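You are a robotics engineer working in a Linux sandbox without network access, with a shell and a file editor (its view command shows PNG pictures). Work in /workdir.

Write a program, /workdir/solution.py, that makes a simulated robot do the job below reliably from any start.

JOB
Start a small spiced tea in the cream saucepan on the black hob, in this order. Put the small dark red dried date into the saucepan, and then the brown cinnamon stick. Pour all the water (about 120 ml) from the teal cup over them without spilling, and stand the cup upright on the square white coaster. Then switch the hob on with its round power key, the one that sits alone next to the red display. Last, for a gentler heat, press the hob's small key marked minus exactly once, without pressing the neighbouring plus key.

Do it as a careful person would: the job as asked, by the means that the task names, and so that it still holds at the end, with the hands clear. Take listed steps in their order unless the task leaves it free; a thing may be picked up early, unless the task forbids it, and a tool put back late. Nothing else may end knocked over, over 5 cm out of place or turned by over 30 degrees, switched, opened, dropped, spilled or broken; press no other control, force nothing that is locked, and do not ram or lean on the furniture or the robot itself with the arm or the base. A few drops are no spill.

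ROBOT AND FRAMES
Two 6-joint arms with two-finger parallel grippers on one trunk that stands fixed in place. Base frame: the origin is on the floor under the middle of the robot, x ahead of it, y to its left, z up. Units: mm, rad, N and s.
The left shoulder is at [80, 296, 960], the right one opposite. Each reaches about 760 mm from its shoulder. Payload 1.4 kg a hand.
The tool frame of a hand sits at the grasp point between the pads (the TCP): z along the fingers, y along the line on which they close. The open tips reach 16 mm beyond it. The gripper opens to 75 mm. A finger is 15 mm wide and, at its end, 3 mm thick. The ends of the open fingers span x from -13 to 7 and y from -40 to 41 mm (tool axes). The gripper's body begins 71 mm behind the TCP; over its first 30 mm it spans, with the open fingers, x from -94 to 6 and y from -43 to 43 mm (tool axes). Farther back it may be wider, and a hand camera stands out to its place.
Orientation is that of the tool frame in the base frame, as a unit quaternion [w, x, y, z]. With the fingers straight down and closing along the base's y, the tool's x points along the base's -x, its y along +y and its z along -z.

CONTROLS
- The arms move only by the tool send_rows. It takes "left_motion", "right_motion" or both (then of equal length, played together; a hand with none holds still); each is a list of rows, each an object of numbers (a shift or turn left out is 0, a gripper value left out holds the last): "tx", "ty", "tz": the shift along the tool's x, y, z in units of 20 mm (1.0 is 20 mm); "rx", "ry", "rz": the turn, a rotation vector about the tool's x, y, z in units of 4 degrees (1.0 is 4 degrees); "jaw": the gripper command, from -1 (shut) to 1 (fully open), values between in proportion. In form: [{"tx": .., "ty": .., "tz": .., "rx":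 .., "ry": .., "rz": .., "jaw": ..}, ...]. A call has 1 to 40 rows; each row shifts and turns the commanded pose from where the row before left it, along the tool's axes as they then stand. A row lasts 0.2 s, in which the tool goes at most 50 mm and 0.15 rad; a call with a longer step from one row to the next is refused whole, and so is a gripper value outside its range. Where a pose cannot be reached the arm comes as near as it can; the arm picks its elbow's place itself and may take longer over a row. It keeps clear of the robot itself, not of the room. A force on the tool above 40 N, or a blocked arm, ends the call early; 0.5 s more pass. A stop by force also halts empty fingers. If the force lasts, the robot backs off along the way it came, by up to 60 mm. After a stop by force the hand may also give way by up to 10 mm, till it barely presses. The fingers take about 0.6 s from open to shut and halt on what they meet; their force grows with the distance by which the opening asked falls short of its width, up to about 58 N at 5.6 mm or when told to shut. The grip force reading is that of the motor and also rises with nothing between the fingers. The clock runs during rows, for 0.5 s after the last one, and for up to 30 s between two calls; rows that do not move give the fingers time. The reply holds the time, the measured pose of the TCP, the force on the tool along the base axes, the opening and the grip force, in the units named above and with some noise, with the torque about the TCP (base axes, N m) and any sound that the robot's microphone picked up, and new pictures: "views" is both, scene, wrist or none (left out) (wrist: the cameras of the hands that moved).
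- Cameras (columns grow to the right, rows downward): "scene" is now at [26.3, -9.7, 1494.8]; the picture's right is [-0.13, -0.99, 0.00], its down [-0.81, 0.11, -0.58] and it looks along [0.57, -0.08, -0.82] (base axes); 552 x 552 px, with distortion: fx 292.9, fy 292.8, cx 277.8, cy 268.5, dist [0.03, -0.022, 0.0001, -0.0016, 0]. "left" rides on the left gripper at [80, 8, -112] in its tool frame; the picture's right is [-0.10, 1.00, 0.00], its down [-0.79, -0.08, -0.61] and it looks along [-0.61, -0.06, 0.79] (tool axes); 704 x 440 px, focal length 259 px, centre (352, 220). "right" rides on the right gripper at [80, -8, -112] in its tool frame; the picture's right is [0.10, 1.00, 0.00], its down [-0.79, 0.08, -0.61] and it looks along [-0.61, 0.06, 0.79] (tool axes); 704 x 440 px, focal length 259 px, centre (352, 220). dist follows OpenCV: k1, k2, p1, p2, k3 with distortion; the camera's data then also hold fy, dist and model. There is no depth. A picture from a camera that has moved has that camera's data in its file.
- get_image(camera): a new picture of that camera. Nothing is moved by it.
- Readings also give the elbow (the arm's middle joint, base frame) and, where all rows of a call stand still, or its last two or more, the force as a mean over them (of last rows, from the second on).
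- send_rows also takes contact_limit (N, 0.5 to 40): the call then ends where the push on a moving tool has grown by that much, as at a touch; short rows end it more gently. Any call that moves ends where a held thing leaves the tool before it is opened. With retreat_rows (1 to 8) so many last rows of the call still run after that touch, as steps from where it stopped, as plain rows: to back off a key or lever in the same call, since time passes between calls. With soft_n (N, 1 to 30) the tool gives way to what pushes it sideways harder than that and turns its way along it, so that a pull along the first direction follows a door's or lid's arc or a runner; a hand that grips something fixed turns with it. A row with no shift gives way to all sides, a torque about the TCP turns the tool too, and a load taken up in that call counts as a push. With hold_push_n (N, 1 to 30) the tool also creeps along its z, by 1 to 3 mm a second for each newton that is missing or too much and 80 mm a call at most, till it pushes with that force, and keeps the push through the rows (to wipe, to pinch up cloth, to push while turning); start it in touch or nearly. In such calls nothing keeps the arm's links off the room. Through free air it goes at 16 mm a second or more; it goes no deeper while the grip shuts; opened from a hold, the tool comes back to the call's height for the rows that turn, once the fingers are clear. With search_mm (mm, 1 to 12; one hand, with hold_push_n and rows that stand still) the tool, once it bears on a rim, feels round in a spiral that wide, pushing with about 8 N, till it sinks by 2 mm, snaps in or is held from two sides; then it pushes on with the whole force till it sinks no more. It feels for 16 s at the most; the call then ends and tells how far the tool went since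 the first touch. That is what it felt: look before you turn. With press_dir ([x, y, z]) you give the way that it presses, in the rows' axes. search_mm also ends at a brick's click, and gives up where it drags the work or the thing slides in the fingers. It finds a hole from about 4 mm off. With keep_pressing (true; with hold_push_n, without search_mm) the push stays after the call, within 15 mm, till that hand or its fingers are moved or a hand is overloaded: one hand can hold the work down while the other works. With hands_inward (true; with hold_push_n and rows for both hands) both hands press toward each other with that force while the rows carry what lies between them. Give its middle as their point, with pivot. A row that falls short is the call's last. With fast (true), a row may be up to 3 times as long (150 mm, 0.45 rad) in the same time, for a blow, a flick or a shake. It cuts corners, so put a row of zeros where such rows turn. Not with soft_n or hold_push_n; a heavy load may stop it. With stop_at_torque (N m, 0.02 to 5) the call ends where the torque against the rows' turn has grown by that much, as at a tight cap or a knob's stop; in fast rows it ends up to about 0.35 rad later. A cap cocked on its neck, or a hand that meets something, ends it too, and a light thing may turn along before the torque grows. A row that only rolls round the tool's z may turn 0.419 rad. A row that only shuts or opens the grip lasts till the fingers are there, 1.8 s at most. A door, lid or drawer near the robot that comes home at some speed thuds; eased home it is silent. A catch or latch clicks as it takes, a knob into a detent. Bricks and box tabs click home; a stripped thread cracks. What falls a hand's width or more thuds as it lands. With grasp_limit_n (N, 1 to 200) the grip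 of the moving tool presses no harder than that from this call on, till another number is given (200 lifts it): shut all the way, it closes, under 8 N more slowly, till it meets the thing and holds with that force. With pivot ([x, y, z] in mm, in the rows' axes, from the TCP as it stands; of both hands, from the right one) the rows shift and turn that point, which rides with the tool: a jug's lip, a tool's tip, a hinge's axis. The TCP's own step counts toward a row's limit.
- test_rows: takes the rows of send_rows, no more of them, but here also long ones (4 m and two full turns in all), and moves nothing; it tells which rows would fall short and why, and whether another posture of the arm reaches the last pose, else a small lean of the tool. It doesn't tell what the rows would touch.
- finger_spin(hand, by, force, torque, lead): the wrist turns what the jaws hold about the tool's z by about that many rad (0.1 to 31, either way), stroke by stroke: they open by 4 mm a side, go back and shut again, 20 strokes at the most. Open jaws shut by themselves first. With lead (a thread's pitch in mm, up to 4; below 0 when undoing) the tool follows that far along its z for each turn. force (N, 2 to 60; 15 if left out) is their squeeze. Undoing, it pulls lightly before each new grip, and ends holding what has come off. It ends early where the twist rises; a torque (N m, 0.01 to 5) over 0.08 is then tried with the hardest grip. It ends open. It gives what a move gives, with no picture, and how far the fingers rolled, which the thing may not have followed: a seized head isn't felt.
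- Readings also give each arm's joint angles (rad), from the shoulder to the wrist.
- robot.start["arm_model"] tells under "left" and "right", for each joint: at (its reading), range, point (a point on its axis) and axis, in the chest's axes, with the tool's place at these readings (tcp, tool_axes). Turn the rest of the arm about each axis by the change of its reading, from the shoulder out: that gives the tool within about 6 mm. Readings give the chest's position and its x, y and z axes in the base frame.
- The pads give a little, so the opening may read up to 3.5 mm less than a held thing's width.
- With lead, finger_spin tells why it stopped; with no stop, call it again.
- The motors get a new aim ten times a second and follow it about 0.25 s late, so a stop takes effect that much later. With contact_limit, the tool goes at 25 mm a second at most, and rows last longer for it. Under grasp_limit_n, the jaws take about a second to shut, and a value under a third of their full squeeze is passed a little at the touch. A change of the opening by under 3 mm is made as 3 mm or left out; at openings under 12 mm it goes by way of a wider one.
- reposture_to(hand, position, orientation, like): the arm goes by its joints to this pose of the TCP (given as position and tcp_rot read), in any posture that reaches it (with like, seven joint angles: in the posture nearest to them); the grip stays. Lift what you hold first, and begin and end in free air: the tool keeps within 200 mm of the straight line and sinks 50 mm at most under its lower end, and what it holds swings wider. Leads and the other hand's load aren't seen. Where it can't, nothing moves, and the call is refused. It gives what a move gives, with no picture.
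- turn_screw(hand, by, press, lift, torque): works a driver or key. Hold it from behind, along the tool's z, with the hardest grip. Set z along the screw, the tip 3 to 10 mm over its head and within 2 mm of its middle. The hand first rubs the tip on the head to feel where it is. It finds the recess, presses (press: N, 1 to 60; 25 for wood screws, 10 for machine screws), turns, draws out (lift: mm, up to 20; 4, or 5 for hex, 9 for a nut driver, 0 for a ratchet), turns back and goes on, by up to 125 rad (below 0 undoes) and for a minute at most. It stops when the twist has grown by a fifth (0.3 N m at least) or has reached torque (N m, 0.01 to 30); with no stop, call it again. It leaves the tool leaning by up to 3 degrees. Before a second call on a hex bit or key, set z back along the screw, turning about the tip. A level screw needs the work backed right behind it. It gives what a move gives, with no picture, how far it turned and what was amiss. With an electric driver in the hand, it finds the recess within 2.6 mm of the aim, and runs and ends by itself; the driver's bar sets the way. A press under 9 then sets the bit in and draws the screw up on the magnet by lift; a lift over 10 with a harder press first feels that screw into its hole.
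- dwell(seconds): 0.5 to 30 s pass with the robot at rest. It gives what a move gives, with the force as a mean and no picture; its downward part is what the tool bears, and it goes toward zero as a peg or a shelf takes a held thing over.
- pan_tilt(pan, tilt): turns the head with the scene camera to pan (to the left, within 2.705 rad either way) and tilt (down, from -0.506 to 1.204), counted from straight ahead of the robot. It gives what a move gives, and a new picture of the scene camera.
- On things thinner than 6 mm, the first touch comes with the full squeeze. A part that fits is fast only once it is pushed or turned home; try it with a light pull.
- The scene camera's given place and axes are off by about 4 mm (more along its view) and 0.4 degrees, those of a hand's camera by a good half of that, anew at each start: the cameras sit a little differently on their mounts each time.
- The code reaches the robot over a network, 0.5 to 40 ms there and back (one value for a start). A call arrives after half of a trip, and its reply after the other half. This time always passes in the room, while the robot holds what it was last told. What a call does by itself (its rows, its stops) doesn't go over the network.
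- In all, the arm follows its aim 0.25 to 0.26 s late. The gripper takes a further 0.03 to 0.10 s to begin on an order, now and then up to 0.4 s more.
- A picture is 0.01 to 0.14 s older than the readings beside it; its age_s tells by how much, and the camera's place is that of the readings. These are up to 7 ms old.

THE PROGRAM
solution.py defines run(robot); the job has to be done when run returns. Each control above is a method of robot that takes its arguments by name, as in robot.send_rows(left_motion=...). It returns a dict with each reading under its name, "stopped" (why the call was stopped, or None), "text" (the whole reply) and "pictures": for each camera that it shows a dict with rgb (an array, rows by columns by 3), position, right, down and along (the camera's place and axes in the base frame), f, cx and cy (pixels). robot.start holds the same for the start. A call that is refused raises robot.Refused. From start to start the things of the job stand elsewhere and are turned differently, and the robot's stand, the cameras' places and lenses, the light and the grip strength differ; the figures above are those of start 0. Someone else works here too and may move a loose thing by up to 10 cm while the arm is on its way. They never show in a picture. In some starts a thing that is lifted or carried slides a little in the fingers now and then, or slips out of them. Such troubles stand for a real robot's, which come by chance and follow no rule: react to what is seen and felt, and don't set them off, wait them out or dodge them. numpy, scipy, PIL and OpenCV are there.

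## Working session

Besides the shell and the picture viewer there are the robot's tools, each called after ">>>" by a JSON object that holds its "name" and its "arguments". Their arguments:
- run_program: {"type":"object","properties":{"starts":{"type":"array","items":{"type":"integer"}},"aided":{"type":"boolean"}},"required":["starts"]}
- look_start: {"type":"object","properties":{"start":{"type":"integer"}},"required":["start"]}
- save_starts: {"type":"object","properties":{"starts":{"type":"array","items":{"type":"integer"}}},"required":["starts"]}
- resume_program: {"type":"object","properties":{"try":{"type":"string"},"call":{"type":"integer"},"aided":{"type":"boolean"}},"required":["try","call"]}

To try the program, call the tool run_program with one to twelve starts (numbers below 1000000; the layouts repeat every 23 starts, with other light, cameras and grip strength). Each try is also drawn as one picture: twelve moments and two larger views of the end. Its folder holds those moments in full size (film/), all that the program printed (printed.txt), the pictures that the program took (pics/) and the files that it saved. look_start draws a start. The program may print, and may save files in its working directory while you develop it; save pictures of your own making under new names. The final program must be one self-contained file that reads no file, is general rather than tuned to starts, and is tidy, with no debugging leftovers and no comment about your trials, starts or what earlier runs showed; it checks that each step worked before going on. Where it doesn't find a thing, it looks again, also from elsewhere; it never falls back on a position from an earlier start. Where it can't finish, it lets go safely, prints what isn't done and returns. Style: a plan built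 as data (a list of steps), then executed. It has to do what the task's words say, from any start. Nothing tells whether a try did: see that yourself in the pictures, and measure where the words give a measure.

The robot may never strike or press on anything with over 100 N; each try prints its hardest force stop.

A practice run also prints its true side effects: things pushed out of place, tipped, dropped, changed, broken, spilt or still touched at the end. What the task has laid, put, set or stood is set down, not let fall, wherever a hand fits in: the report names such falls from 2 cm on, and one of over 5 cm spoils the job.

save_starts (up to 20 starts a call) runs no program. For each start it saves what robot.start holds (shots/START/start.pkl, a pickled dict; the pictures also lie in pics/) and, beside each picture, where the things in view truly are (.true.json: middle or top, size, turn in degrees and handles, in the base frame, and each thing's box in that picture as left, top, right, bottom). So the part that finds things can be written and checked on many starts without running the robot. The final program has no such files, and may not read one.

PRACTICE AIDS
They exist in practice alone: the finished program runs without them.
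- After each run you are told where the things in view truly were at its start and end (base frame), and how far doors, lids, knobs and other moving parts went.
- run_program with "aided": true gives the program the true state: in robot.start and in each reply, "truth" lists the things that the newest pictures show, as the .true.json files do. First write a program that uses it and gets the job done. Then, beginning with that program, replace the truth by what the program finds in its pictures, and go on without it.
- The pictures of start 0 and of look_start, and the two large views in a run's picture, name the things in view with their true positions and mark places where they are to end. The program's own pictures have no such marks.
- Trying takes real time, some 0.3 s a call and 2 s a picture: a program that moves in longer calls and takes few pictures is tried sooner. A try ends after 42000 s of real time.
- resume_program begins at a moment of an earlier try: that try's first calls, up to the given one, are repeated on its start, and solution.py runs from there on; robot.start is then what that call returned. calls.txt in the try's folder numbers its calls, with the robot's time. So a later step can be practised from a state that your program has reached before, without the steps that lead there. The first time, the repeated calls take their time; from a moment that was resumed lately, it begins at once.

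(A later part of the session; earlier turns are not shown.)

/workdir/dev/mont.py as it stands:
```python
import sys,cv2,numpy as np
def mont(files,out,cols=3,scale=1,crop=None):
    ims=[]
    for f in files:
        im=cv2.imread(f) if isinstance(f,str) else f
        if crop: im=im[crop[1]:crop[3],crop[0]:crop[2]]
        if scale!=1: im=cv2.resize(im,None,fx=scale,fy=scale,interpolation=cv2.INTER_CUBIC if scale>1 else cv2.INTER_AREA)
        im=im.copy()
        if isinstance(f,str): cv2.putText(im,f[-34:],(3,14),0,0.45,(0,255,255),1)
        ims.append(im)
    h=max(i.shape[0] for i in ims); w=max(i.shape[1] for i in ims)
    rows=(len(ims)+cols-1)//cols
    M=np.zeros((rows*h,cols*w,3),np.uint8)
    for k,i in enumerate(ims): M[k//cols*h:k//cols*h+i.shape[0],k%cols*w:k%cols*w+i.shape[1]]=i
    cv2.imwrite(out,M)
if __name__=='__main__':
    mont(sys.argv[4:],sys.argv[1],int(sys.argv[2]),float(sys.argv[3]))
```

```bash
cd /workdir && cat dev/src/10_head* dev/src/20_arm*
```

```text
"""Start a spiced tea: date and cinnamon into the pan, water over them, cup on its coaster, hob on, minus once.

The arms' readings are some degrees off, so every picture refines one estimate that holds both the places of
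the things and the errors of the joints and cameras. Poses and routes are searched against that estimate.
Units are mm, rad and N, in the base frame unless a name says otherwise.
"""
from contextlib import suppress
from copy import copy
from dataclasses import dataclass

import cv2
import numpy as np
from scipy.interpolate import interp1d
from scipy.linalg import block_diag
from scipy.ndimage import gaussian_filter, gaussian_filter1d, map_coordinates
from scipy.spatial.transform import Rotation

DEG = np.pi / 180
X, Y, Z = np.eye(3)
RANDOM = np.random.default_rng(0)


class Failed(Exception):
    """A step cannot be done."""


    """Something went amiss that another attempt may put right."""


# ---------------------------------------------------------------- geometry

def turn(axis, angle):
    """Rotation matrices about the coordinate axis number `axis`."""
    angle = np.asarray(angle, float)
    i, j = (axis + 1) % 3, (axis + 2) % 3
    out = np.zeros(angle.shape + (3, 3))
    out[..., axis, axis] = 1
    out[..., i, i] = out[..., j, j] = np.cos(angle)
    out[..., j, i] = np.sin(angle)
    out[..., i, j] = -out[..., j, i]
    return out


def rotation(vector):
    return cv2.Rodrigues(np.array(vector, float))[0]


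def rotation_vector(matrix):
    return Rotation.from_matrix(matrix).as_rotvec()


def norm(vectors):
    return np.linalg.norm(vectors, axis=-1)


def excess(value, limit=0.0):
    return np.maximum(value - limit, 0)


def circle(radius, z, count=40):
    angle = np.arange(count) * 2 * np.pi / count
    return np.c_[radius * np.cos(angle), radius * np.sin(angle), np.full(count, float(z))]


def lathe(*profile, count=40):
    """Points on a body of revolution, from (radius, height) pairs."""
    return np.concatenate([circle(radius, z, count) for radius, z in profile])


def corners(xs, ys, zs):
    return np.array([[x, y, z] for x in xs for y in ys for z in zs], float)


def line(start, end, spacing):
    start, end = np.array(start, float), np.array(end, float)
    return np.linspace(start, end, int(np.ceil(norm(end - start) / spacing)) + 1)


def pointing(heading, lean, side=0.0, roll=0.0):
    """A tool orientation: fingers down and camera behind, then leant towards `heading`, aside, and rolled."""
    return turn(2, heading) @ turn(1, np.pi - lean) @ turn(0, side) @ turn(2, roll)


# ---------------------------------------------------------------- the things and the hand

HOB_HALF, HOB_HEIGHT = np.array([145.0, 175.0]), 48.0
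KEYS = {key: np.array([x, -140.0, 50.0]) for key, x in (("minus", -100), ("plus", -50), ("power", 100))}
KEY_RADIUS = 10.5
DISPLAY = np.array([25.0, -140.0, 49.0])
PAN_RADIUS, PAN_HEIGHT, PAN_FLOOR = 95.0, 76.5, 4.0
CUP_FOOT, CUP_RIM, CUP_HEIGHT = 27.0, 35.0, 100.0
COASTER_HALF, COASTER_HEIGHT = 45.0, 4.0


@dataclass(frozen=True)
class Kind:
    """What a thing looks like. Shapes stand on z = 0 and are long along x."""
    shape: np.ndarray       # points whose convex hull is its outline
    colour: object          # score of white-balanced r, g, b: high on the thing
    level: float            # that score's threshold
    sure: float = 0.75      # the overlap of patch and outline at which it counts as found
    rough: float = 0.8      # how far the real outline may be from the shape
    fringe: float = 0.0     # the pixels by which its colour ends short of its outline
    period: float = 0.0     # the turn after which it looks the same again; 0 if it is round


KINDS = {
    "pan": Kind(lathe((92.8, 10.4), (PAN_RADIUS, PAN_HEIGHT), count=60),
                lambda r, g, b: np.minimum(r, g) - b - excess(r - g, 0.08), 0.11),
    "cup": Kind(lathe((CUP_FOOT, 0), (CUP_RIM, CUP_HEIGHT)),
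                lambda r, g, b: np.minimum(g, b) - r - excess(r, 0.55), 0.17, sure=0.7, fringe=-0.5),
    "coaster": Kind(corners((-COASTER_HALF, COASTER_HALF), (-COASTER_HALF, COASTER_HALF), (COASTER_HEIGHT,)),
                    lambda r, g, b: np.minimum(b - r + 0.25 * (b - 1.3), b - 1), 0.13, period=np.pi / 2),
    "date": Kind(lathe(*[(np.cos(a), 1 + np.sin(a)) for a in np.linspace(-1.4, 1.4, 9)], count=20) * (14.5, 10.5, 9),
                 lambda r, g, b: (r - g - 2 * excess(g - b) - excess(r, 1.0)) / (0.3 + g), 0.2,
                 sure=0.5, rough=0.5, fringe=0.9, period=np.pi),
    "stick": Kind(lathe((6, -35), (6, 35), count=12)[:, ::-1] + 6 * Z,
                  lambda r, g, b: np.minimum(r - g, 2.2 * (g - b)), 0.13, sure=0.5, rough=0.6, period=np.pi),
}
THINGS = ("hob", *KINDS)
WIDTHS = {"date": 21.0, "stick": 12.0, "cup": 62.0}     # where they are taken
WEIGHTS = {"date": 0.05, "stick": 0.05, "cup": 0.9, "water": 1.1}
GLOW = Kind(np.zeros((0, 3)), lambda r, g, b: np.minimum(r - g, r - 0.3), 0.25)

# The kitchen round the hob, in the hob's frame: the arms keep out of these.
BLOCKS = {      # x, y, half length, half width, height
    "wall": (0, 600, 900, 265, 2000),
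    "bottles": (100, 320, 170, 60, 280),
    "side counter": (575, -300, 400, 700, 65),
    "pan's handle": (150, 110, 95, 60, 140),
    "jug's handle": (-196, 210, 42, 20, 215),
}
POSTS = {       # x, y, radius at the foot, radius at the top, height
    "jug": (-281, 210, 54, 70, 245),
    "kettle": (-485, 100, 92, 62, 238),
    "kettle's handle": (-462, 12, 30, 30, 203),
}
PLATFORM = (172.0, 425.0, 902.0)   # the robot's own: half length, half width, height
OPEN = 75.0
TIP = np.array([-5.0, 0.0, 16.0])
FINGER = np.array([[3, 0, 16], [3, 3, 16], [-13, 0, 16], [-13, 3, 16], [8, 0, -66], [8, 23, -56], [8, 23, -66],
                   [-95, 0, -54], [-95, 23, -56], [-95, 23, -66]], float)
RAILS = corners((-94, 6), (-43, 43), (-66, -88))


def fingers(opening):
    return [(FINGER + Y * opening / 2) * (1, side, 1) for side in (-1, 1)]


# ---------------------------------------------------------------- arms

class Kinematics:
    """Closed-form kinematics of one arm, with the lengths taken from the robot's own arm model."""
    SQUARE = np.array([0, 0, np.pi / 2, 0, np.pi / 2, 0])
    TOOL = turn(1, np.pi / 2)
    USED = np.array([[-1.7, -0.8, 0.44, -9, -9, -9], [1.8, 9, 9, 9, 9, 9]])     # not backwards, never stretched

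    def __init__(self, model, chest):
        self.live = [i for i, (low, high) in enumerate(model["range"]) if high > low]
        at, limits, axes = (np.array(model[key], float)[self.live] for key in ("at", "range", "axis"))
        points = np.vstack([np.array(model["point"])[self.live], model["tcp"]]) + chest
        for i in range(6):
            step = rotation(axes[i] / norm(axes[i]) * (self.SQUARE[i] - at[i]))
            points[i + 1:] = (points[i + 1:] - points[i]) @ step.T + points[i]
            axes[i + 1:] = axes[i + 1:] @ step.T
        self.sign = np.sign(axes.sum(axis=1))
        self.low, self.high = np.clip(limits.T + [[0.03], [-0.03]], *self.USED)
        self.base, self.tilt = points[0], np.eye(3)
        flat = (points - self.base) * (1, 0, 1)
        centre = np.array([flat[4, 0], 0, flat[5, 2]])
        self.shoulder, self.upper, self.fore = flat[1], flat[2] - flat[1], flat[3] - flat[2]
        self.link, self.hand = centre[0] - flat[3, 0], flat[6] - centre

    def altered(self, shift, tilt, stretch):
        """The same arm with its base shifted and tilted, and upper arm, forearm and hand longer."""
        other = copy(self)
        other.base, other.tilt = self.base + shift, rotation([*tilt, 0])
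        other.upper, other.fore, other.hand = (part * (1 + more / norm(part))
                                               for part, more in zip((self.upper, self.fore, self.hand), stretch))
        return other

    def chain(self, q):
        """The points (shoulder, elbow, wrist, wrist centre, TCP) and the frames of wrist link and tool."""
        a = (np.asarray(q) - self.SQUARE) * self.sign
        frame = self.tilt @ turn(2, a[..., 0])
        points = [self.base + frame @ self.shoulder]
        for i, length in ((1, self.upper), (2, self.fore), (3, self.link * X)):
            frame = frame @ turn(1, a[..., i])
            points.append(points[-1] + frame @ length)
        hand = frame @ turn(2, a[..., 4]) @ turn(0, a[..., 5])
        return points + [points[-1] + hand @ self.hand], frame, hand @ self.TOOL

    def pose(self, q):
        points, _, tool = self.chain(q)
        return points[-1], tool

    def joints(self, position, tool):
        """Joint angles for tool poses, and by how much each pose is out of reach."""
        hand = self.tilt.T @ tool @ self.TOOL.T
        centre = (position - self.base) @ self.tilt - hand @ self.hand
        swing = np.arctan2(centre[..., 1], centre[..., 0])
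        m = turn(2, -swing) @ hand
        pitch = np.arctan2(-m[..., 2, 0], m[..., 0, 0])
        out = norm(centre[..., :2]) - self.link * np.cos(pitch) - self.shoulder[0]
        up = centre[..., 2] + self.link * np.sin(pitch) - self.shoulder[2]
        upper, fore, crook = norm(self.upper), norm(self.fore), np.arctan2(self.fore[0], self.fore[2])
        span, least = np.hypot(out, up), self.low[2] + 0.02 - np.pi / 2 + crook
        bend = np.arccos(np.clip((span ** 2 - upper ** 2 - fore ** 2) / (2 * upper * fore), -1, np.cos(least)))
        shoulder = np.arctan2(out, up) - np.arctan2(fore * np.sin(bend), upper + fore * np.cos(bend))
        elbow = bend - crook
        a = np.stack([swing, shoulder, elbow, pitch - shoulder - elbow, np.arcsin(np.clip(m[..., 1, 0], -1, 1)),
                      np.arctan2(-m[..., 1, 2], m[..., 1, 1])], axis=-1)
        return a * self.sign + self.SQUARE, excess(span, abs(upper + fore * np.exp(1j * least)))

    def slopes(self, q):
        """How the TCP shifts (mm per rad) and turns (100 for one to one) with each joint."""
        position, tool = self.pose(q + 1e-4 * np.eye(7, 6, -1))
        return np.c_[position[1:] - position[0], 100 * rotation_vector(tool[1:] @ tool[0].T)].T / 1e-4


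STILL = {"tx": 0.0}


class Arm:
    """Drives one arm along paths of motor angles and makes up for the friction and sag of its soft joints."""
    FRICTION = np.array([0.2, 0.0, 0.3, 0.36, 0.35, 0.28]) * DEG
    LEVER_FRICTION = np.array([0, 1.45e-3, 0, 0, 0, 0]) * DEG               # per mm of reach
    SOFTNESS = np.array([0.8, 0.75, 0.7, 3.8, 3.5, 3.5]) * 1e-3 * DEG       # per N mm
    BACKLASH = 0.25 * DEG
    ROW_SHIFT, ROW_TURN, MOST_ROWS = 36.0, 0.125, 39

    def __init__(self, robot, name):
        self.robot, self.name = robot, name
        self.kin = Kinematics(robot.start["arm_model"][name], np.array(robot.start["chest position"]))
        self.q = np.array(robot.start[name + "_joint angles"])[self.kin.live]
        self.goal = self.aim = self.q   # where the joints were last meant to go, and the command for that
        self.seen_at = self.q           # the angles at the last picture
        self.way = np.zeros(6)          # to which side each joint last moved, -1 to 1
        self.pull = np.zeros(6)         # to which side each joint was last driven, -1 to 1
        self.trim = np.zeros(3)         # by how much the TCP has lately ended short of its goals
        self.weight = 0.0               # what the hand is to bear; below zero it presses down
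        self.held = None
        self.take(robot.start)
        (position, tool), lens = self.kin.pose(self.q), Picture(robot.start["pictures"][name]).stated
        self.lens = Camera(tool.T @ (lens.position - position), tool.T @ lens.axes, lens.focal, lens.centre)

    def take(self, reply):
        q = np.array(reply[self.name + "_joint angles"])[self.kin.live]
        self.way = np.clip(self.way + (q - self.q) / self.BACKLASH, -1, 1)
        self.q, self.opening, self.reply = q, reply[self.name + "_gripper_width"], reply

    def send(self, rows, **options):
        """Play rows. Returns why the arm stopped early, if it did; its command is then where it stands."""
        self.take(self.robot.send_rows(**{self.name + "_motion": rows}, **options))
        stopped = self.reply["stopped"] or ("out of reach" in self.reply["text"] and "out of reach")
        if stopped:
            self.goal, self.aim, self.pull = self.q, self.q, np.zeros(6)
        return stopped

    def rows(self, path, pace):
        """The rows that take the joints on through the waypoints."""
        aims = [self.aim]
        for goal in path:
            slopes = self.kin.slopes(goal)
            goal = goal + np.linalg.solve(slopes.T @ slopes + 100 * np.eye(6), slopes[:3].T @ self.trim)
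            position, tool = self.kin.pose(np.linspace(self.goal, goal, 9))
            turns = rotation_vector(tool[:-1].transpose(0, 2, 1) @ tool[1:])
            count = 8 * max(norm(np.diff(position, axis=0)).max() / self.ROW_SHIFT, norm(turns).max() / self.ROW_TURN)
            for step in np.linspace(self.goal, goal, int(count / pace) + 2)[1:]:
                self.pull = np.clip(self.pull + (step - self.goal) / (0.15 * DEG), -1, 1)
                levers = self.kin.slopes(step)[2]
                lead = (self.FRICTION + self.LEVER_FRICTION * abs(levers)) * self.pull
                self.goal = step
                self.aim = np.clip(step + lead + self.weight * self.SOFTNESS * levers,
                                   self.kin.low - 0.02, self.kin.high + 0.02)
                aims.append(self.aim)
        position, tool = self.kin.pose(np.array(aims))
        back = tool[:-1].transpose(0, 2, 1)
        shifts = (back @ np.diff(position, axis=0)[..., None])[..., 0] / 20
        rows = []
        for row in np.c_[shifts, rotation_vector(back @ tool[1:]) / (4 * DEG)]:
            parts = int(max(norm(row[:3]) / 2.45, norm(row[3:]) / 2.1)) + 1
            rows += [dict(zip(("tx", "ty", "tz", "rx", "ry", "rz"), (row / parts).tolist()))] * parts
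        return rows

    def follow(self, path, pace, free):
        """Go through waypoints of motor angles, the last one in `free` air or not. Returns why the arm stopped."""
        rows = self.rows(path, pace)
        for first in range(0, len(rows), self.MOST_ROWS):
            if stopped := self.send(rows[first:first + self.MOST_ROWS] + [STILL]):
                return stopped
        miss = self.kin.pose(path[-1])[0] - self.kin.pose(self.q)[0]
        if free and norm(miss) < 16:
            self.trim = np.clip(self.trim + 0.6 * miss, -8, 8)
        return None

    def grip(self, opening, force=200):
        """Set the jaws and give them time to get there."""
        return self.send([{"jaw": 2 * float(np.clip(opening, 0, OPEN)) / OPEN - 1}] * 2, grasp_limit_n=force)
```

```bash
cd /workdir && python3 dev/mont.py view/m.jpg 2 1 runs/026_start63/v20.jpg runs/026_start63/v21.jpg runs/026_start63/v12.jpg runs/026_start63/v17.jpg; sed -n 1,110p runs/026_start60/log.txt
```

```text
    1.8 l go<withdraw<unfold_blind 6  [ 394  225 1031] w75.0 g0 F [-1  0 -4] 
      at [ 391  224 1029] off [ 1.3  0.9 -1.6] 0.4deg gap 121/259 q [0.2  0.02 1.63 1.04 1.58 0.2 ]
    5.7 l go<unfold_blind<survey 17  [ 152  538 1114] w75.0 g0 F [ 1 -1  0] 
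      at [ 151  540 1116] off [-1.1 -0.8  3.7] 0.8deg gap 24/351 q [-1.21 -0.36  1.64  1.2   1.56 -0.01]
    7.4 r go<withdraw<unfold_blind 6  [ 402 -301 1030] w75.0 g0 F [5 0 3] 
      at [ 400 -301 1028] off [ 0.8 -0.1 -0.2] 0.1deg gap 121/262 q [-0.01  0.03  1.63  1.04  1.56 -0.  ]
   10.9 r go<unfold_blind<survey 15  [ 151 -539 1112] w75.0 g0 F [ 2  0 -1] 
      at [ 151 -540 1114] off [-1.2  0.3  1.9] 0.6deg gap 25/350 q [-1.21 -0.36  1.65  1.2   1.57 -0.  ]
LOOK01 s survey<carry_out<run z+0.5 dat 0,-7/3 sti 0,-7/-0 cup 0,-6 coa -0,-5/-1 pan 1,-8 hob 1,-9/-0  
LOOK02 s survey<carry_out<run z-0.0 dat 2,-5/-2 sti 2,-6/-1 cup 2,-5 coa 2,-4/-0 pan 2,-7 hob 3,-7/-0  
    search look_at<calibrate<use cost 24.1 [0.28 0.67 0.78 1.34 1.11 0.61] 0.4s
   19.4 l go<travel<_travel 23  [ 472   79 1045] w75.0 g0 F [-10   3  -6] 
      at [ 472   81 1045] off [-2.   0.8 -0.5] 0.4deg gap 111/270 q [0.28 0.66 0.79 1.34 1.11 0.61]
LOOK03 l look<look_at<calibrate z+2.2 dat 2,-1/-3 sti? 2,-1/-1 cup 1,-1 coa? 2,-1/-0 pan 0,-2 hob 1,-1/-0 shift [-2.  -4.9 -1.3] 
    search look_at<calibrate<use cost 22.7 [ 0.75  0.66  0.83  1.05  2.3  -0.6 ] 0.4s
   24.7 l go<travel<_travel 17  [ 508   55 1065] w75.0 g0 F [ 1 -1  1] 
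      at [ 506   51 1070] off [-0.5 -0.7 -5.2] 0.6deg gap 175/286 q [ 0.75  0.67  0.85  1.05  2.3  -0.6 ]
LOOK04 l look<look_at<calibrate z+2.7 dat -1,-3/-2 sti? -0,-2/-1 cup? -1,-3 coa? -0,-2/-0 pan -3,-3 hob -1,-3/-0 shift [ 0.9  1.1 -3.9] 
   26.8 l grip<pick<put_in_pan 2 {'grasp_limit_n': 200} [ 508   55 1065] w44.0 g0 F [-2  3 -2] 
    search plan_pinch<close_in<_ci cost 0.0 [-0.   0.3  0.   0.  -0.   0. ] 0.7s
   32.5 l go<travel<_travel 22  [462  65 851] w44.0 g0 F [-1  1  1] 
      at [460  61 852] off [-1.4  1.4  2.1] 0.3deg gap 60/93 q [0.54 0.87 1.06 1.28 1.84 1.8 ]
LOOK05 l look<sees<close_in z+1.5 dat -1,-3/-2 sti? 0,-3/-1 cup 1,-3 coa 1,-3/-0 pan -3,-4 hob? -1,-4/-0 shift [-1.5  2.5 -0.7] 
   34.9 l go<creep<close_in 5  [467  61 790] w44.0 g0 F [1 0 2] 
      at [463  60 790] off [1.3 0.8 1.1] 0.2deg gap 17/32 q [0.55 0.94 1.18 1.08 1.85 1.8 ]
LOOK06 l look<sees<close_in z+0.9 dat -1,-3/-3 sti 0,-4/-1 cup 1,-3 coa 0,-3/-0 pan? -3,-4 hob? -1,-5/-0 shift [1.4 1.6 0.3] 
   37.0 l go<creep<pick 3  [464  58 771] w44.0 g0 F [1 0 2] 
      at [462  59 771] off [ 0.9 -0.2  1.8] 0.2deg gap 10/14 q [0.55 0.96 1.22 1.02 1.84 1.8 ]
   38.1 l go<creep<pick 3  [463  58 759] w44.0 g0 F [0 0 2] 
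      at [461  59 760] off [-0.2 -0.5  1.5] 0.2deg gap 11/2 q [0.55 0.98 1.23 0.99 1.84 1.8 ]
   40.8 l grip<grasp<pick 2 {'grasp_limit_n': 14.0} [464  58 759] w19.2 g10 F [ 3 -1  3] 
   42.5 l go<back_off<pick 6  [461  66 850] w19.2 g9 F [ 0 -1 -2] 
      at [456  64 845] off [-3.5 -0.4 -3.9] 0.5deg gap 64/88 q [0.54 0.87 1.09 1.28 1.84 1.8 ]
LOOK07 l look<pick<put_in_pan z+0.6 sti? 0,-4/-0 cup? 0,-2 coa -0,-2/0 pan -3,-3 hob? -1,-4/-0 shift [ 1.2 -0.4  1.9]  date slip [ 1 -1 -1  0 -1  0]
    search plan_lowering<close_in<_ci cost 11.8 [-0.12 -0.07 23.68 -0.55  0.64 -0.39 -0.47] 2.3s
    search route<travel<_travel cost 3.1 [0.5  0.82 0.87 0.88 1.65 0.84] 1.9s
   51.6 l go<travel<_travel 17  [660  31 942] w19.2 g9 F [-8  3 -1] 
      at [658  27 939] off [-1.7 -0.6 -3. ] 0.6deg gap 72/182 q [0.43 0.96 0.81 0.45 1.6  0.06]
LOOK08 l look<sees<close_in z+0.7 sti? 0,-3/-0 cup? 1,-2 coa? -0,-2/0 pan -2,-3 hob -0,-4/-0 shift [ 0.3 -0.5  0.4]  date slip [ 1 -1  0  0  0  0]
    search plan_lowering<close_in<_ci cost 11.7 [ 0.11 -0.21 23.43  0.23  0.71  0.19  0.21] 2.3s
   56.0 l go<travel<_travel 3  [658  33 899] w19.2 g9 F [-13   6  -2] 
      at [657  30 897] off [-1.1 -0.4 -0.7] 0.3deg gap 49/144 q [ 0.41  1.04  0.79  0.46  1.52 -0.04]
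LOOK09 l look<sees<close_in z+0.3 sti? 1,-3/-0 cup? 1,-2 coa? 0,-2/0 pan -2,-3 hob? 0,-4/-0 shift [-0.5 -0.1 -0.5]  date slip [ 1 -1 -1  0 -2  0]
   58.7 l go<creep<put_in_pan 6  [652  37 845] w19.2 g9 F [-2  1  2] 
   59.6 l go<creep<put_in_pan 2  [652  37 837] w19.2 g9 F [-3  0  1] 
   60.5 l go<creep<put_in_pan 2  [654  36 846] w19.2 g9 F [ 1 -2 -2] 
      at [653  34 842] off [ 1.  -0.7  3.3] 0.4deg gap 31/89 q [ 0.41  1.14  0.76  0.48  1.51 -0.05]
   61.8 l go<creep<put_in_pan 4  [649  39 816] w19.2 g9 F [-4  1  1] 
      at [648  37 814] off [ 1.2 -0.3 -1.6] 0.3deg gap 7/59 q [ 0.41  1.19  0.77  0.46  1.52 -0.05]
   62.9 l grip<release<put_in_pan 2 {'grasp_limit_n': 200} [650  40 815] w35.2 g0 F [ 0 -1  1] 
   64.7 l go<back_off<release 6  [660  33 899] w35.2 g0 F [ 6 -3  0] 
      at [659  32 894] off [ 2.6  1.5 -2.8] 0.4deg gap 47/140 q [ 0.41  1.05  0.77  0.46  1.52 -0.04]
    search look_at<look_again<_la cost 4.9 [0.24 0.89 0.81 0.74 1.2  1.51] 0.4s
   68.8 l go<travel<_travel 16  [634  59 988] w35.2 g0 F [ 0 -1 -2] 
      at [630  53 983] off [-0.4  1.  -5.8] 0.7deg gap 66/215 q [0.24 0.89 0.81 0.75 1.2  1.51]
LOOK10 l look<look_at<look_again z+0.5 dat 1,-3/4 sti? 1,-4/-0 cup 1,-3 coa? 1,-2/-0 pan -2,-3 hob? 0,-5/-0 shift [0.2 0.8 0.3] 
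   70.6 l grip<pick<put_in_pan 2 {'grasp_limit_n': 200} [634  59 988] w35.2 g0 F [ 0 -1 -2] 
    search plan_pinch<close_in<_ci cost 0.4 [-0.    0.3  -0.    0.03  0.09  0.2 ] 0.7s
   75.7 l go<travel<_travel 19  [367  32 852] w35.2 g0 F [ 2  0 -1] 
      at [368  32 850] off [ 2.3 -0.4  2.9] 0.2deg gap 82/93 q [ 0.71  0.49  1.72  0.64  1.5  -0.21]
LOOK11 l look<sees<close_in z+0.2 dat? 1,-2/4 sti 0,-4/-0 cup? 1,-2 coa? 0,-2/-0 pan? -2,-3 hob? 0,-5/-0 shift [0.4 0.1 0.7] 
   78.1 l go<creep<close_in 5  [366  30 791] w35.2 g0 F [0 0 2] 
   79.0 l go<creep<close_in 2  [366  30 790] w35.2 g0 F [1 0 2] 
      at [368  30 790] off [0.8 0.8 2.4] 0.2deg gap 24/33 q [ 0.71  0.6   1.81  0.43  1.5  -0.21]
LOOK12 l look<sees<close_in z-0.1 dat? 1,-3/4 sti 0,-4/-1 cup? 1,-3 coa? 0,-2/-0 pan? -2,-3 hob? 0,-5/-1 shift [-0.4  0.5  0.4] 
   81.0 l go<creep<pick 3  [364  27 767] w35.2 g0 F [0 1 3] 
      at [367  28 767] off [-1.   0.5 -0.7] 0.4deg gap 11/11 q [ 0.72  0.66  1.83  0.36  1.5  -0.21]
   81.9 l go<creep<pick 2  [365  27 759] w35.2 g0 F [-1  1  4] 
      at [367  27 759] off [-1.  -0.2  1.9] 0.1deg gap 11/3 q [ 0.72  0.68  1.83  0.34  1.5  -0.21]
   84.5 l grip<grasp<pick 2 {'grasp_limit_n': 14.0} [365  25 759] w11.2 g14 F [ 0 -1  4] 
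   86.4 l go<back_off<pick 7  [367  33 850] w11.2 g15 F [-1 -1 -2] 
      at [366  32 849] off [-2.  -1.  -2.3] 0.2deg gap 80/90 q [ 0.71  0.49  1.73  0.63  1.5  -0.21]
LOOK13 l look<pick<put_in_pan z-0.1 dat? 1,-3/4 cup? 1,-3 coa? 0,-2/-0 pan? -2,-3 hob? -0,-5/-1 shift [-0. -0.  0.]  stick slip [-1  0  0  0  1  0]
    search plan_lowering<close_in<_ci cost 12.2 [-19.29  15.24  22.85  -0.6    0.53  -0.35  -0.38] 2.3s
    search route<travel<_travel cost 3.7 [0.61 0.66 1.28 0.47 1.46 0.05] 1.8s
   94.4 l go<travel<_travel 12  [641  48 942] w11.2 g14 F [-15   5  -3] 
      at [640  45 939] off [-0.4  0.6 -3.1] 0.5deg gap 71/169 q [ 0.43  0.95  0.78  0.6   1.58 -0.13]
LOOK14 l look<sees<close_in z-0.2 dat 1,-4/2 cup? 1,-3 coa? -0,-2/-0 pan -2,-3 hob 0,-5/-1 shift [ 0.3 -0.1  0.5]  stick slip [-1  0  0  0  2  0]
    search plan_lowering<close_in<_ci cost 11.9 [-23.85   4.75  22.28   0.57   0.54   0.33   0.39] 2.3s
   98.8 l go<travel<_travel 3  [632  36 902] w11.2 g14 F [-5  2  0] 
      at [631  34 899] off [-1.4 -1.8  0.4] 0.6deg gap 49/132 q [0.42 1.02 0.76 0.62 1.55 0.09]
LOOK15 l look<sees<close_in z-0.1 dat 1,-4/4 cup? 1,-3 coa? 0,-2/-0 pan -2,-3 hob 0,-5/-1 shift [-0.  -0.4  0. ]  stick slip [-1  0  1  0  3  0]
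  101.3 l go<creep<put_in_pan 5  [625  40 846] w11.2 g15 F [-4  2  1] 
      at [624  38 844] off [-1.2 -0.6  0.6] 0.4deg gap 23/78 q [0.42 1.1  0.78 0.61 1.54 0.1 ]
  102.7 l go<creep<put_in_pan 4  [622  42 826] w11.2 g15 F [-1  0  2] 
      at [621  40 824] off [-0.2 -0.8  3.5] 0.2deg gap 6/58 q [0.42 1.13 0.78 0.6  1.55 0.1 ]
  103.8 l grip<release<put_in_pan 2 {'grasp_limit_n': 200} [621  43 821] w26.2 g0 F [-7  2  2] 
  105.5 l go<back_off<release 6  [631  35 901] w26.2 g0 F [ 4 -1 -2] 
      at [631  35 897] off [-0.   1.5 -2.6] 0.6deg gap 61/142 q [0.42 1.03 0.75 0.63 1.55 0.09]
    search look_at<look_again<_la cost 5.5 [ 0.51  0.83  0.84  0.9   1.62 -1.72] 0.3s
  109.7 l go<travel<_travel 17  [609  56 970] w26.2 g0 F [ 4 -1 -1] 
      at [611  53 967] off [ 0.7  2.2 -7.5] 1.1deg gap 86/203 q [ 0.51  0.85  0.83  0.91  1.62 -1.72]
LOOK16 l look<look_at<look_again z+0.4 dat 1,-4/4 sti 3,-8/-5 cup 2,-2 coa 13,-141/-10 pan -2,-3 hob? 0,-4/-0 shift [-0.6 -0.7  1.3] 
  112.2 l grip<take_cup<pour 2 {'grasp_limit_n': 200} [609  56 975] w74.8 g0 F [ 7 -3  1] 
    search plan<close_in<_ci cost 0.0 [ 0.82 -2.3   0.84 55.  ] 1.0s
    search route<travel<_travel cost 3.1 [ 0.68  0.7   1.28  0.9   2.09 -1.83] 1.7s
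  117.3 l go<travel<_travel 9  [470 138 874] w74.8 g0 F [ 3 -4 -1] 
      at [472 135 874] off [ 1. -1.  4.] 0.1deg gap 38/110 q [ 0.71  0.69  1.62  0.79  2.3  -1.62]
LOOK17 l look<sees<close_in z+0.3 dat 1,-4/4 sti 3,-6/-2 cup 1,-2 coa? 13,-141/-10 pan -2,-3 hob -0,-4/-0 shift [ 0.1  0.  -1.1] 
  119.6 l go<creep<close_in 4  [487 160 843] w74.8 g0 F [-2  2  2] 
      at [489 155 842] off [-0.2 -0.3  2.4] 0.2deg gap 12/78 q [ 0.65  0.74  1.68  0.63  2.29 -1.71]
LOOK18 l look<sees<close_in z+0.2 dat 1,-4/5 sti 3,-6/-2 cup 1,-2 coa? 13,-141/-10 pan? -2,-3 hob? -0,-4/-1 shift [ 0.   0.1 -0. ] 
  121.6 l go<creep<close_in 3  [498 172 824] w74.8 g0 F [0 0 2] 
  122.5 l go<creep<close_in 2  [498 174 822] w74.8 g0 F [-1 -1  2] 
      at [501 169 822] off [0.3 0.6 0.5] 0.3deg gap 6/58 q [ 0.6   0.78  1.7   0.53  2.29 -1.76]
LOOK19 l look<sees<close_in z+0.3 dat? 1,-4/5 sti? 3,-6/-2 cup 1,-2 coa? 13,-141/-10 pan? -2,-3 hob? -0,-4/-1 shift [-0.  -0.1 -0. ] 
  124.9 l go<creep<take_cup 5  [512 190 796] w74.8 g0 F [ 0 -2  2] 
      at [515 186 795] off [-1.4  0.8 -0.4] 0.1deg gap 4/31 q [ 0.55  0.85  1.71  0.41  2.28 -1.83]
  126.0 l grip<grasp<take_cup 2 {'grasp_limit_n': 200.0} [512 190 795] w63.2 g52 F [-2  0  2] 
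  127.5 l go<withdraw<take_cup 5  [514 191 846] w63.2 g52 F [ 3 -3 -6] 
```

View /workdir/view/m.jpg

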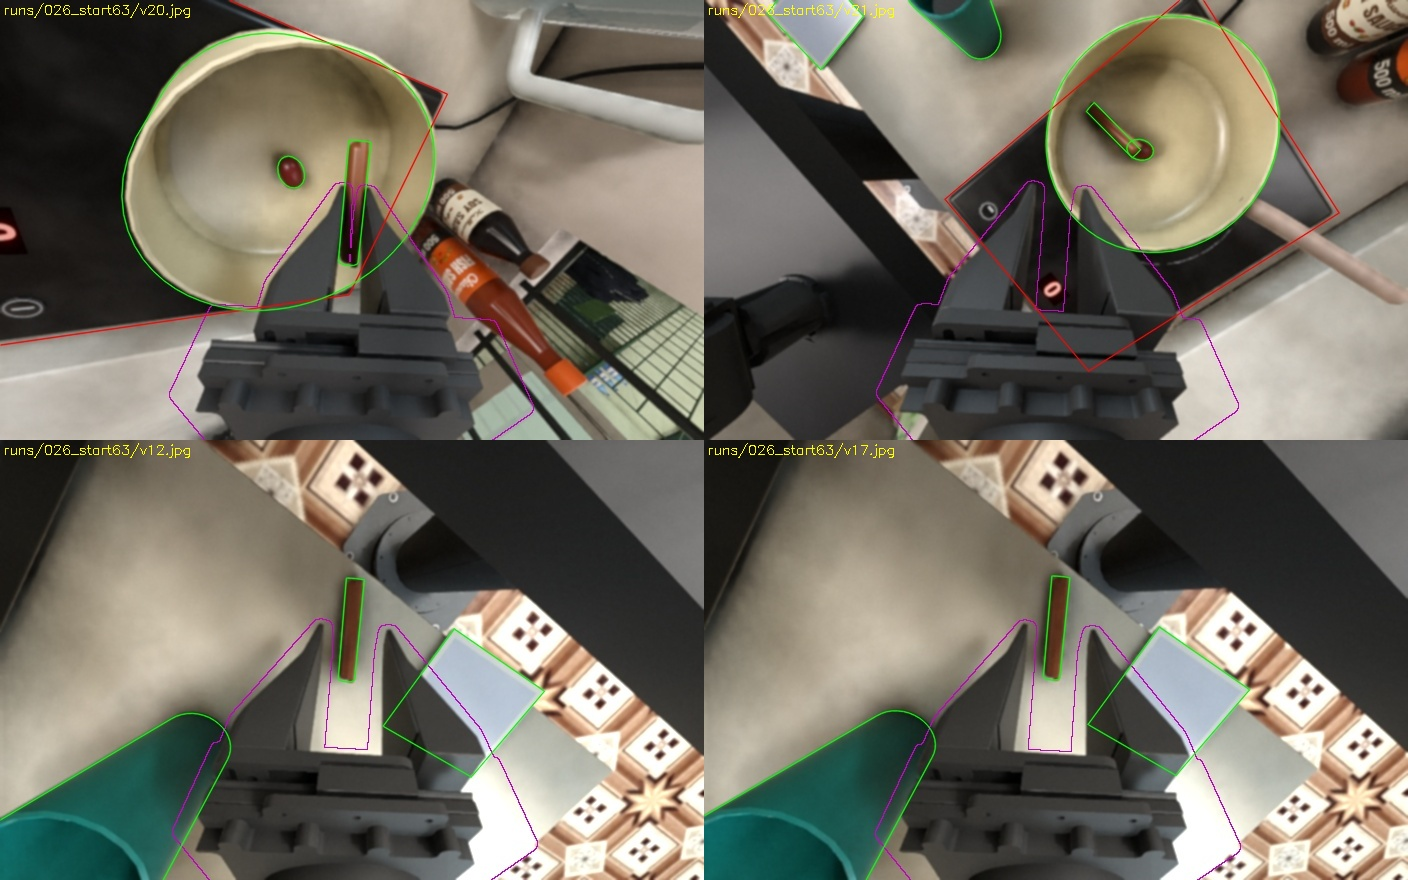

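```bash
cd /workdir && python3 dev/mont.py view/m.jpg 2 1 runs/026_start60/v15.jpg runs/026_start60/v16.jpg runs/026_start60/v17.jpg runs/026_start60/v20.jpg; sed -n 110,200p runs/026_start60/log.txt
```

```text
  127.5 l go<withdraw<take_cup 5  [514 191 846] w63.2 g52 F [ 3 -3 -6] 
      at [515 185 844] off [ 0.2 -0.8 -0.5] 0.5deg gap 61/49 q [ 0.55  0.74  1.68  0.56  2.28 -1.83]
      cup true [516.0, 188.0, 840.0] tilt 1 est [516. 187. 839.] tilt 1
LOOK20 l look<take_cup<pour z+0.2 dat? 1,-5/5 sti 3,-7/-4 coa? 13,-141/-10 pan? -2,-3 hob? 0,-4/-1 shift [-0.4  1.4 -1.6]  cup slip [1 0 0 0 0 0]
FAULT belief pan [-16. -13.   0.]
    chain plan_pour<close_in<_ci cost 17.1 [[-55.5, 90.0, 90.1, 2.2, -1.5], [-11.1, 16.5, 49.0, 2.1, -1.3], [15.5, -12.4, 31.7, -3.8, -0.8]] 1.9s
    search route<travel<_travel cost 3.0 [ 0.6   0.51  1.35  0.82  2.15 -1.89] 1.9s
  136.8 l go<travel<_travel 20  [614  70 932] w63.2 g52 F [-2  0  0] 
      at [616  67 929] off [ 1.8  2.  -0.7] 0.3deg gap 27/129 q [ 0.6   0.81  1.25  0.41  2.09 -1.87]
      cup true [616.0, 67.0, 926.0] tilt 28 est [617.  66. 927.] tilt 28
LOOK21 l look<sees<close_in z+0.2 dat? 1,-5/5 sti? 3,-7/-4 coa? 13,-141/-10 pan? -17,-16 hob? 0,-4/-1 shift [-0.  0.  0.]  cup slip [ 1  0 -1  0  1  0]
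      cup true [616.0, 67.0, 926.0] tilt 28 est [618.  66. 926.] tilt 28
LOOK22 s sees<close_in<_ci z-0.3 dat? 2,-5/5 sti? 4,-7/-4 coa 1,-2/-0 pan -16,-16 hob 1,-4/-0   cup slip [ 1  0 -1  0  1  0]
  147.2 l go<creep<pour 40  [656   6 911] w63.2 g51 F [ 6 -4 -4] 
  152.1 l go<creep<pour 22  [682 -13 960] w63.0 g50 F [-4  2  0] 
      at [684 -18 955] off [ 1.6 -2.7 10.7] 1.5deg gap 27/152 q [ 0.61  1.02  1.06 -0.31  2.02 -0.7 ]
  165.1 l go<back_off<pour 40  [619  62 937] w63.0 g50 F [ 5 -6 -1] 
  166.0 l go<back_off<pour 2  [614  74 934] w63.0 g50 F [ 5 -4 -1] 
      at [617  67 930] off [0.8 0.6 1.1] 0.1deg gap 28/131 q [ 0.59  0.81  1.25  0.41  2.09 -1.87]
      cup true [617.0, 70.0, 928.0] tilt 28 est [619.  67. 928.] tilt 29
LOOK23 l look<sees<pour z-0.3 dat? 1,-5/5 sti? 4,-7/-4 coa? 1,-2/-0 pan? -16,-16 hob? 1,-4/-0 shift [ 0.  -0.   1.1]  cup slip [1 0 0 0 0 0]
FAULT belief coaster [53.  5.  0.]
    search look_at<look_again<_la cost 9.9 [ 0.77  0.55  1.53  0.74  2.22 -1.27] 0.4s
    search route<travel<_travel cost 3.1 [ 0.73  0.53  1.2   1.04  2.08 -1.71] 2.0s
  173.2 l go<travel<_travel 17  [474  85 940] w63.0 g51 F [-1  1  0] 
      at [478  82 938] off [ 1.3 -0.1  0.5] 0.2deg gap 50/139 q [ 0.77  0.56  1.52  0.74  2.22 -1.28]
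      cup true [478.0, 84.0, 936.0] tilt 30 est [480.  81. 935.] tilt 30
LOOK24 l look<look_at<look_again z-0.4 dat? 1,-5/5 sti? 4,-7/-4 coa 2,-2/-0 pan? -16,-16 hob? 1,-4/-0 shift [ 0.1 -0.  -0.4]  cup slip [ 1  0 -1  0  0  0]
    search plan_standing<close_in<_ci cost 2.9 [0.67] 0.2s
  177.6 l go<travel<_travel 13  [323 194 857] w63.0 g50 F [ 2 -3 -2] 
      at [327 191 856] off [-1.6  1.7 -0.4] 0.6deg gap 51/63 q [ 0.85  0.54  1.98  1.01  2.2  -0.99]
      cup true [327.0, 193.0, 853.0] tilt 1 est [328. 191. 853.] tilt 1
LOOK25 l look<sees<close_in z-0.4 dat? 1,-5/5 sti? 4,-7/-4 coa? 2,-2/-0 pan? -16,-16 hob? 1,-4/-0 shift [-0. -0.  0.]  cup slip [ 1  1 -1  0  1  0]
      cup true [327.0, 193.0, 853.0] tilt 1 est [328. 191. 853.] tilt 1
LOOK26 s sees<close_in<_ci z-0.9 dat? 1,-5/5 sti 5,-6/0 coa? 2,-2/-0 pan -16,-16 hob 1,-5/-0   cup slip [ 1  1 -1  0  1  0]
  181.0 l go<creep<set_down 5  [323 192 812] w63.0 g50 F [1 0 2] 
      at [328 189 812] off [-0.2 -0.2  1.4] 0.2deg gap 52/19 q [ 0.85  0.65  2.01  0.85  2.19 -0.99]
  182.3 l go<creep<set_down 4  [324 194 798] w63.0 g50 F [-1  3  5] 
      at [328 190 797] off [0.6 0.6 4.7] 0.7deg gap 51/4 q [ 0.85  0.7   2.01  0.81  2.2  -0.99]
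  183.4 l grip<release<set_down 2 {'grasp_limit_n': 200} [322 194 794] w75.0 g0 F [-1  2  2] 
  185.7 l go<withdraw<release 9  [300 135 862] w75.0 g0 F [ 0 -1 -2] 
      at [304 133 860] off [-0.2  1.1 -4. ] 0.5deg gap 27/97 q [ 1.    0.65  1.77  1.2   2.13 -0.82]
LOOK27 l look<sees<stand_cup z-0.5 dat? 1,-5/5 sti? 5,-6/0 cup 1,-1 coa 1,-1/-0 pan? -16,-16 hob? 1,-5/-0 shift [ 1.  -0.6  0.8] 
LOOK28 l look<sees<stand_cup z-0.3 dat? 1,-5/5 sti? 5,-6/0 cup 1,-0 coa 1,-1/-0 pan? -16,-16 hob? 1,-4/-0 shift [0.  0.  0.2] 
    search route<travel<_travel cost 10.4 [ 0.49  0.26  1.5   0.77  1.59 -0.06] 1.8s
  197.8 l go<travel<_travel 40  [ 158  541 1115] w75.0 g0 F [2 0 2] 
      at [ 157  534 1115] off [ 2.4 -2.1  0.3] 0.4deg gap 23/360 q [-1.19 -0.35  1.64  1.21  1.58  0.01]
    search look_at<calibrate<use cost 18.0 [0.58 0.31 1.19 1.36 2.11 0.59] 0.4s
  202.5 r go<travel<_travel 19  [ 402 -148 1057] w75.0 g0 F [-3 -4 -3] 
      at [ 402 -149 1057] off [-1.   0.1 -0.8] 0.4deg gap 184/293 q [0.58 0.31 1.19 1.35 2.1  0.58]
LOOK29 r look<look_at<calibrate z+0.3 dat -1,-8/4 sti 5,-6/2 cup? 1,-2 coa? 1,-2/-0 pan -16,-18 hob 1,-7/-0 shift [ 7.2  1.7 -5.7] 
    search look_at<calibrate<use cost 13.7 [ 0.34  0.6   0.76  1.15  1.94 -0.6 ] 0.4s
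  206.4 r go<travel<_travel 9  [ 562 -208 1093] w75.0 g0 F [-8 -2 -4] 
      at [ 565 -205 1084] off [ 0.8 -1.4 -1.3] 0.1deg gap 218/307 q [ 0.34  0.6   0.76  1.15  1.94 -0.6 ]
LOOK30 r look<look_at<calibrate z-1.7 dat -3,-8/-5 sti 4,-6/9 cup? -0,-2 coa? -0,-3/0 pan? -16,-18 hob 1,-7/-1 shift [0.7 0.4 4.8] 
    search look_at<calibrate<use cost 11.7 [ 0.36  0.52  0.85  1.34  1.95 -0.01] 0.4s
  209.4 r go<travel<_travel 6  [ 490 -198 1072] w75.0 g0 F [10  4  7] 
      at [ 496 -196 1065] off [-0.7 -0.3 -0.3] 0.5deg gap 218/296 q [ 0.36  0.53  0.85  1.35  1.95 -0.01]
LOOK31 r look<look_at<calibrate z-0.4 dat -2,-8/-1 sti 5,-6/6 cup? 1,-2 coa? 1,-3/0 pan -15,-18 hob 2,-7/-0 shift [-1.3 -0.6  2. ] 
  211.8 r grip<press<carry_out 2 {'grasp_limit_n': 200} [ 489 -199 1072] w0.0 g36 F [-2 -1 -2] 
    search plan_press<press<carry_out cost 3.0 [0.15 0.5 ] 0.1s
  214.0 r go<travel<_travel 8  [ 630 -208  894] w0.0 g36 F [-8 -1 -1] 
      at [ 630 -206  884] off [-0.7  0.5 -0.2] 0.2deg gap 79/129 q [0.15 0.99 0.77 0.88 1.56 0.  ]
  214.9 r go<press<carry_out 2  [ 632 -209  894] w0.0 g36 F [-13  -2  -3] 
      at [ 631 -207  883] off [ 0.9 -0.5 -1. ] 0.2deg gap 78/128 q [0.14 0.99 0.76 0.88 1.56 0.  ]
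LOOK32 r look<press<carry_out z-0.8 dat? -3,-6/-0 sti? 5,-5/6 cup? 0,-1 coa? 0,-2/0 pan -16,-17 hob 1,-6/-0 shift [ 3.3 -3.4  4.1] 
  216.9 r go<press<carry_out 3  [ 626 -201  860] w0.0 g36 F [7 2 0] 
      at [ 630 -204  854] off [-0.1  0.8  0.2] 0.3deg gap 49/99 q [0.15 0.98 0.89 0.76 1.55 0.  ]
LOOK33 r look<press<carry_out z-1.0 dat? -3,-6/-1 sti? 5,-4/6 cup? 0,-1 coa? 0,-2/0 pan -16,-16 hob 2,-5/-0 shift [-0.5 -3.3 -1.3] 
  218.7 r go<press<carry_out 2  [ 628 -197  848] w0.0 g36 F [0 0 2] 
  219.6 r go<press<carry_out 2  [ 626 -198  846] w0.0 g36 F [-11  -2   1] 
      at [ 631 -205  841] off [ 0.4 -0.8  2.2] 0.4deg gap 36/86 q [0.15 0.99 0.94 0.7  1.55 0.01]
LOOK34 r look<press<carry_out z-1.0 dat? -3,-6/-1 sti? 5,-4/6 cup? 1,-1 coa? 1,-1/0 pan -16,-16 hob 2,-5/-0 shift [-1.2  0.8 -1.2] 
  221.7 r go<press<carry_out 3  [ 627 -196  828] w0.0 g36 F [0 0 1] 
      at [ 630 -203  820] off [-0.4  0.9 -1.3] 0.2deg gap 16/66 q [0.16 1.02 0.97 0.64 1.55 0.02]
  224.6 r tap<press<carry_out 12  [ 625 -199  845] w0.0 g36 F [ 2  1 -1]  heard: click
LOOK35 r look<press<carry_out z-0.8 dat? -3,-6/-0 sti? 5,-4/6 cup? 1,-1 coa? 1,-2/0 pan -15,-16 hob 2,-5/-0 shift [0.9 0.8 1.4] 
  227.0 r go<back_off<press 5  [ 625 -202  888] w0.0 g36 F [6 2 0] 
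      at [ 628 -202  881] off [-2.1  1.2 -2.6] 0.5deg gap 76/126 q [0.15 0.99 0.78 0.87 1.55 0.01]
  227.9 r grip<press<carry_out 2 {'grasp_limit_n': 200} [ 625 -202  888] w0.0 g36 F [ 4  1 -1] 
    search plan_press<press<carry_out cost 2.1 [0.5  0.44] 0.2s
  230.0 r go<travel<_travel 7  [483 -57 891] w0.0 g36 F [5 4 0] 
      at [489 -61 881] off [-2.4  3.1 -2.7] 0.6deg gap 58/126 q [ 0.49  0.61  1.42  0.66  1.54 -0.  ]
  230.9 r go<press<carry_out 2  [485 -64 892] w0.0 g36 F [ 0  0 -1] 
      at [489 -64 883] off [-2.  -0.2 -1.2] 0.6deg gap 59/128 q [ 0.49  0.61  1.42  0.67  1.54 -0.01]
LOOK36 r look<press<carry_out z-1.3 dat? -3,-6/-1 sti? 5,-4/6 cup? 0,-1 coa? 0,-1/0 pan? -16,-16 hob 1,-5/-0 shift [-0.5 -1.7  0.8] 
  233.0 r go<press<carry_out 3  [487 -60 864] w0.0 g36 F [1 0 2] 
      at [492 -66 855] off [ 0.8 -1.7  1. ] 0.3deg gap 46/100 q [ 0.49  0.64  1.49  0.56  1.54 -0.01]
LOOK37 r look<press<carry_out z-1.8 dat? -3,-5/-1 sti? 4,-4/6 cup? 0,-0 coa? 0,-1/0 pan? -16,-16 hob 1,-5/-0 shift [-0.5  0.3  1.4] 
  234.8 r go<press<carry_out 2  [487 -57 845] w0.0 g36 F [2 0 1] 
      at [491 -64 838] off [ 0.  -0.3 -0.3] 0.3deg gap 34/84 q [0.5  0.67 1.51 0.5  1.55 0.  ]
```

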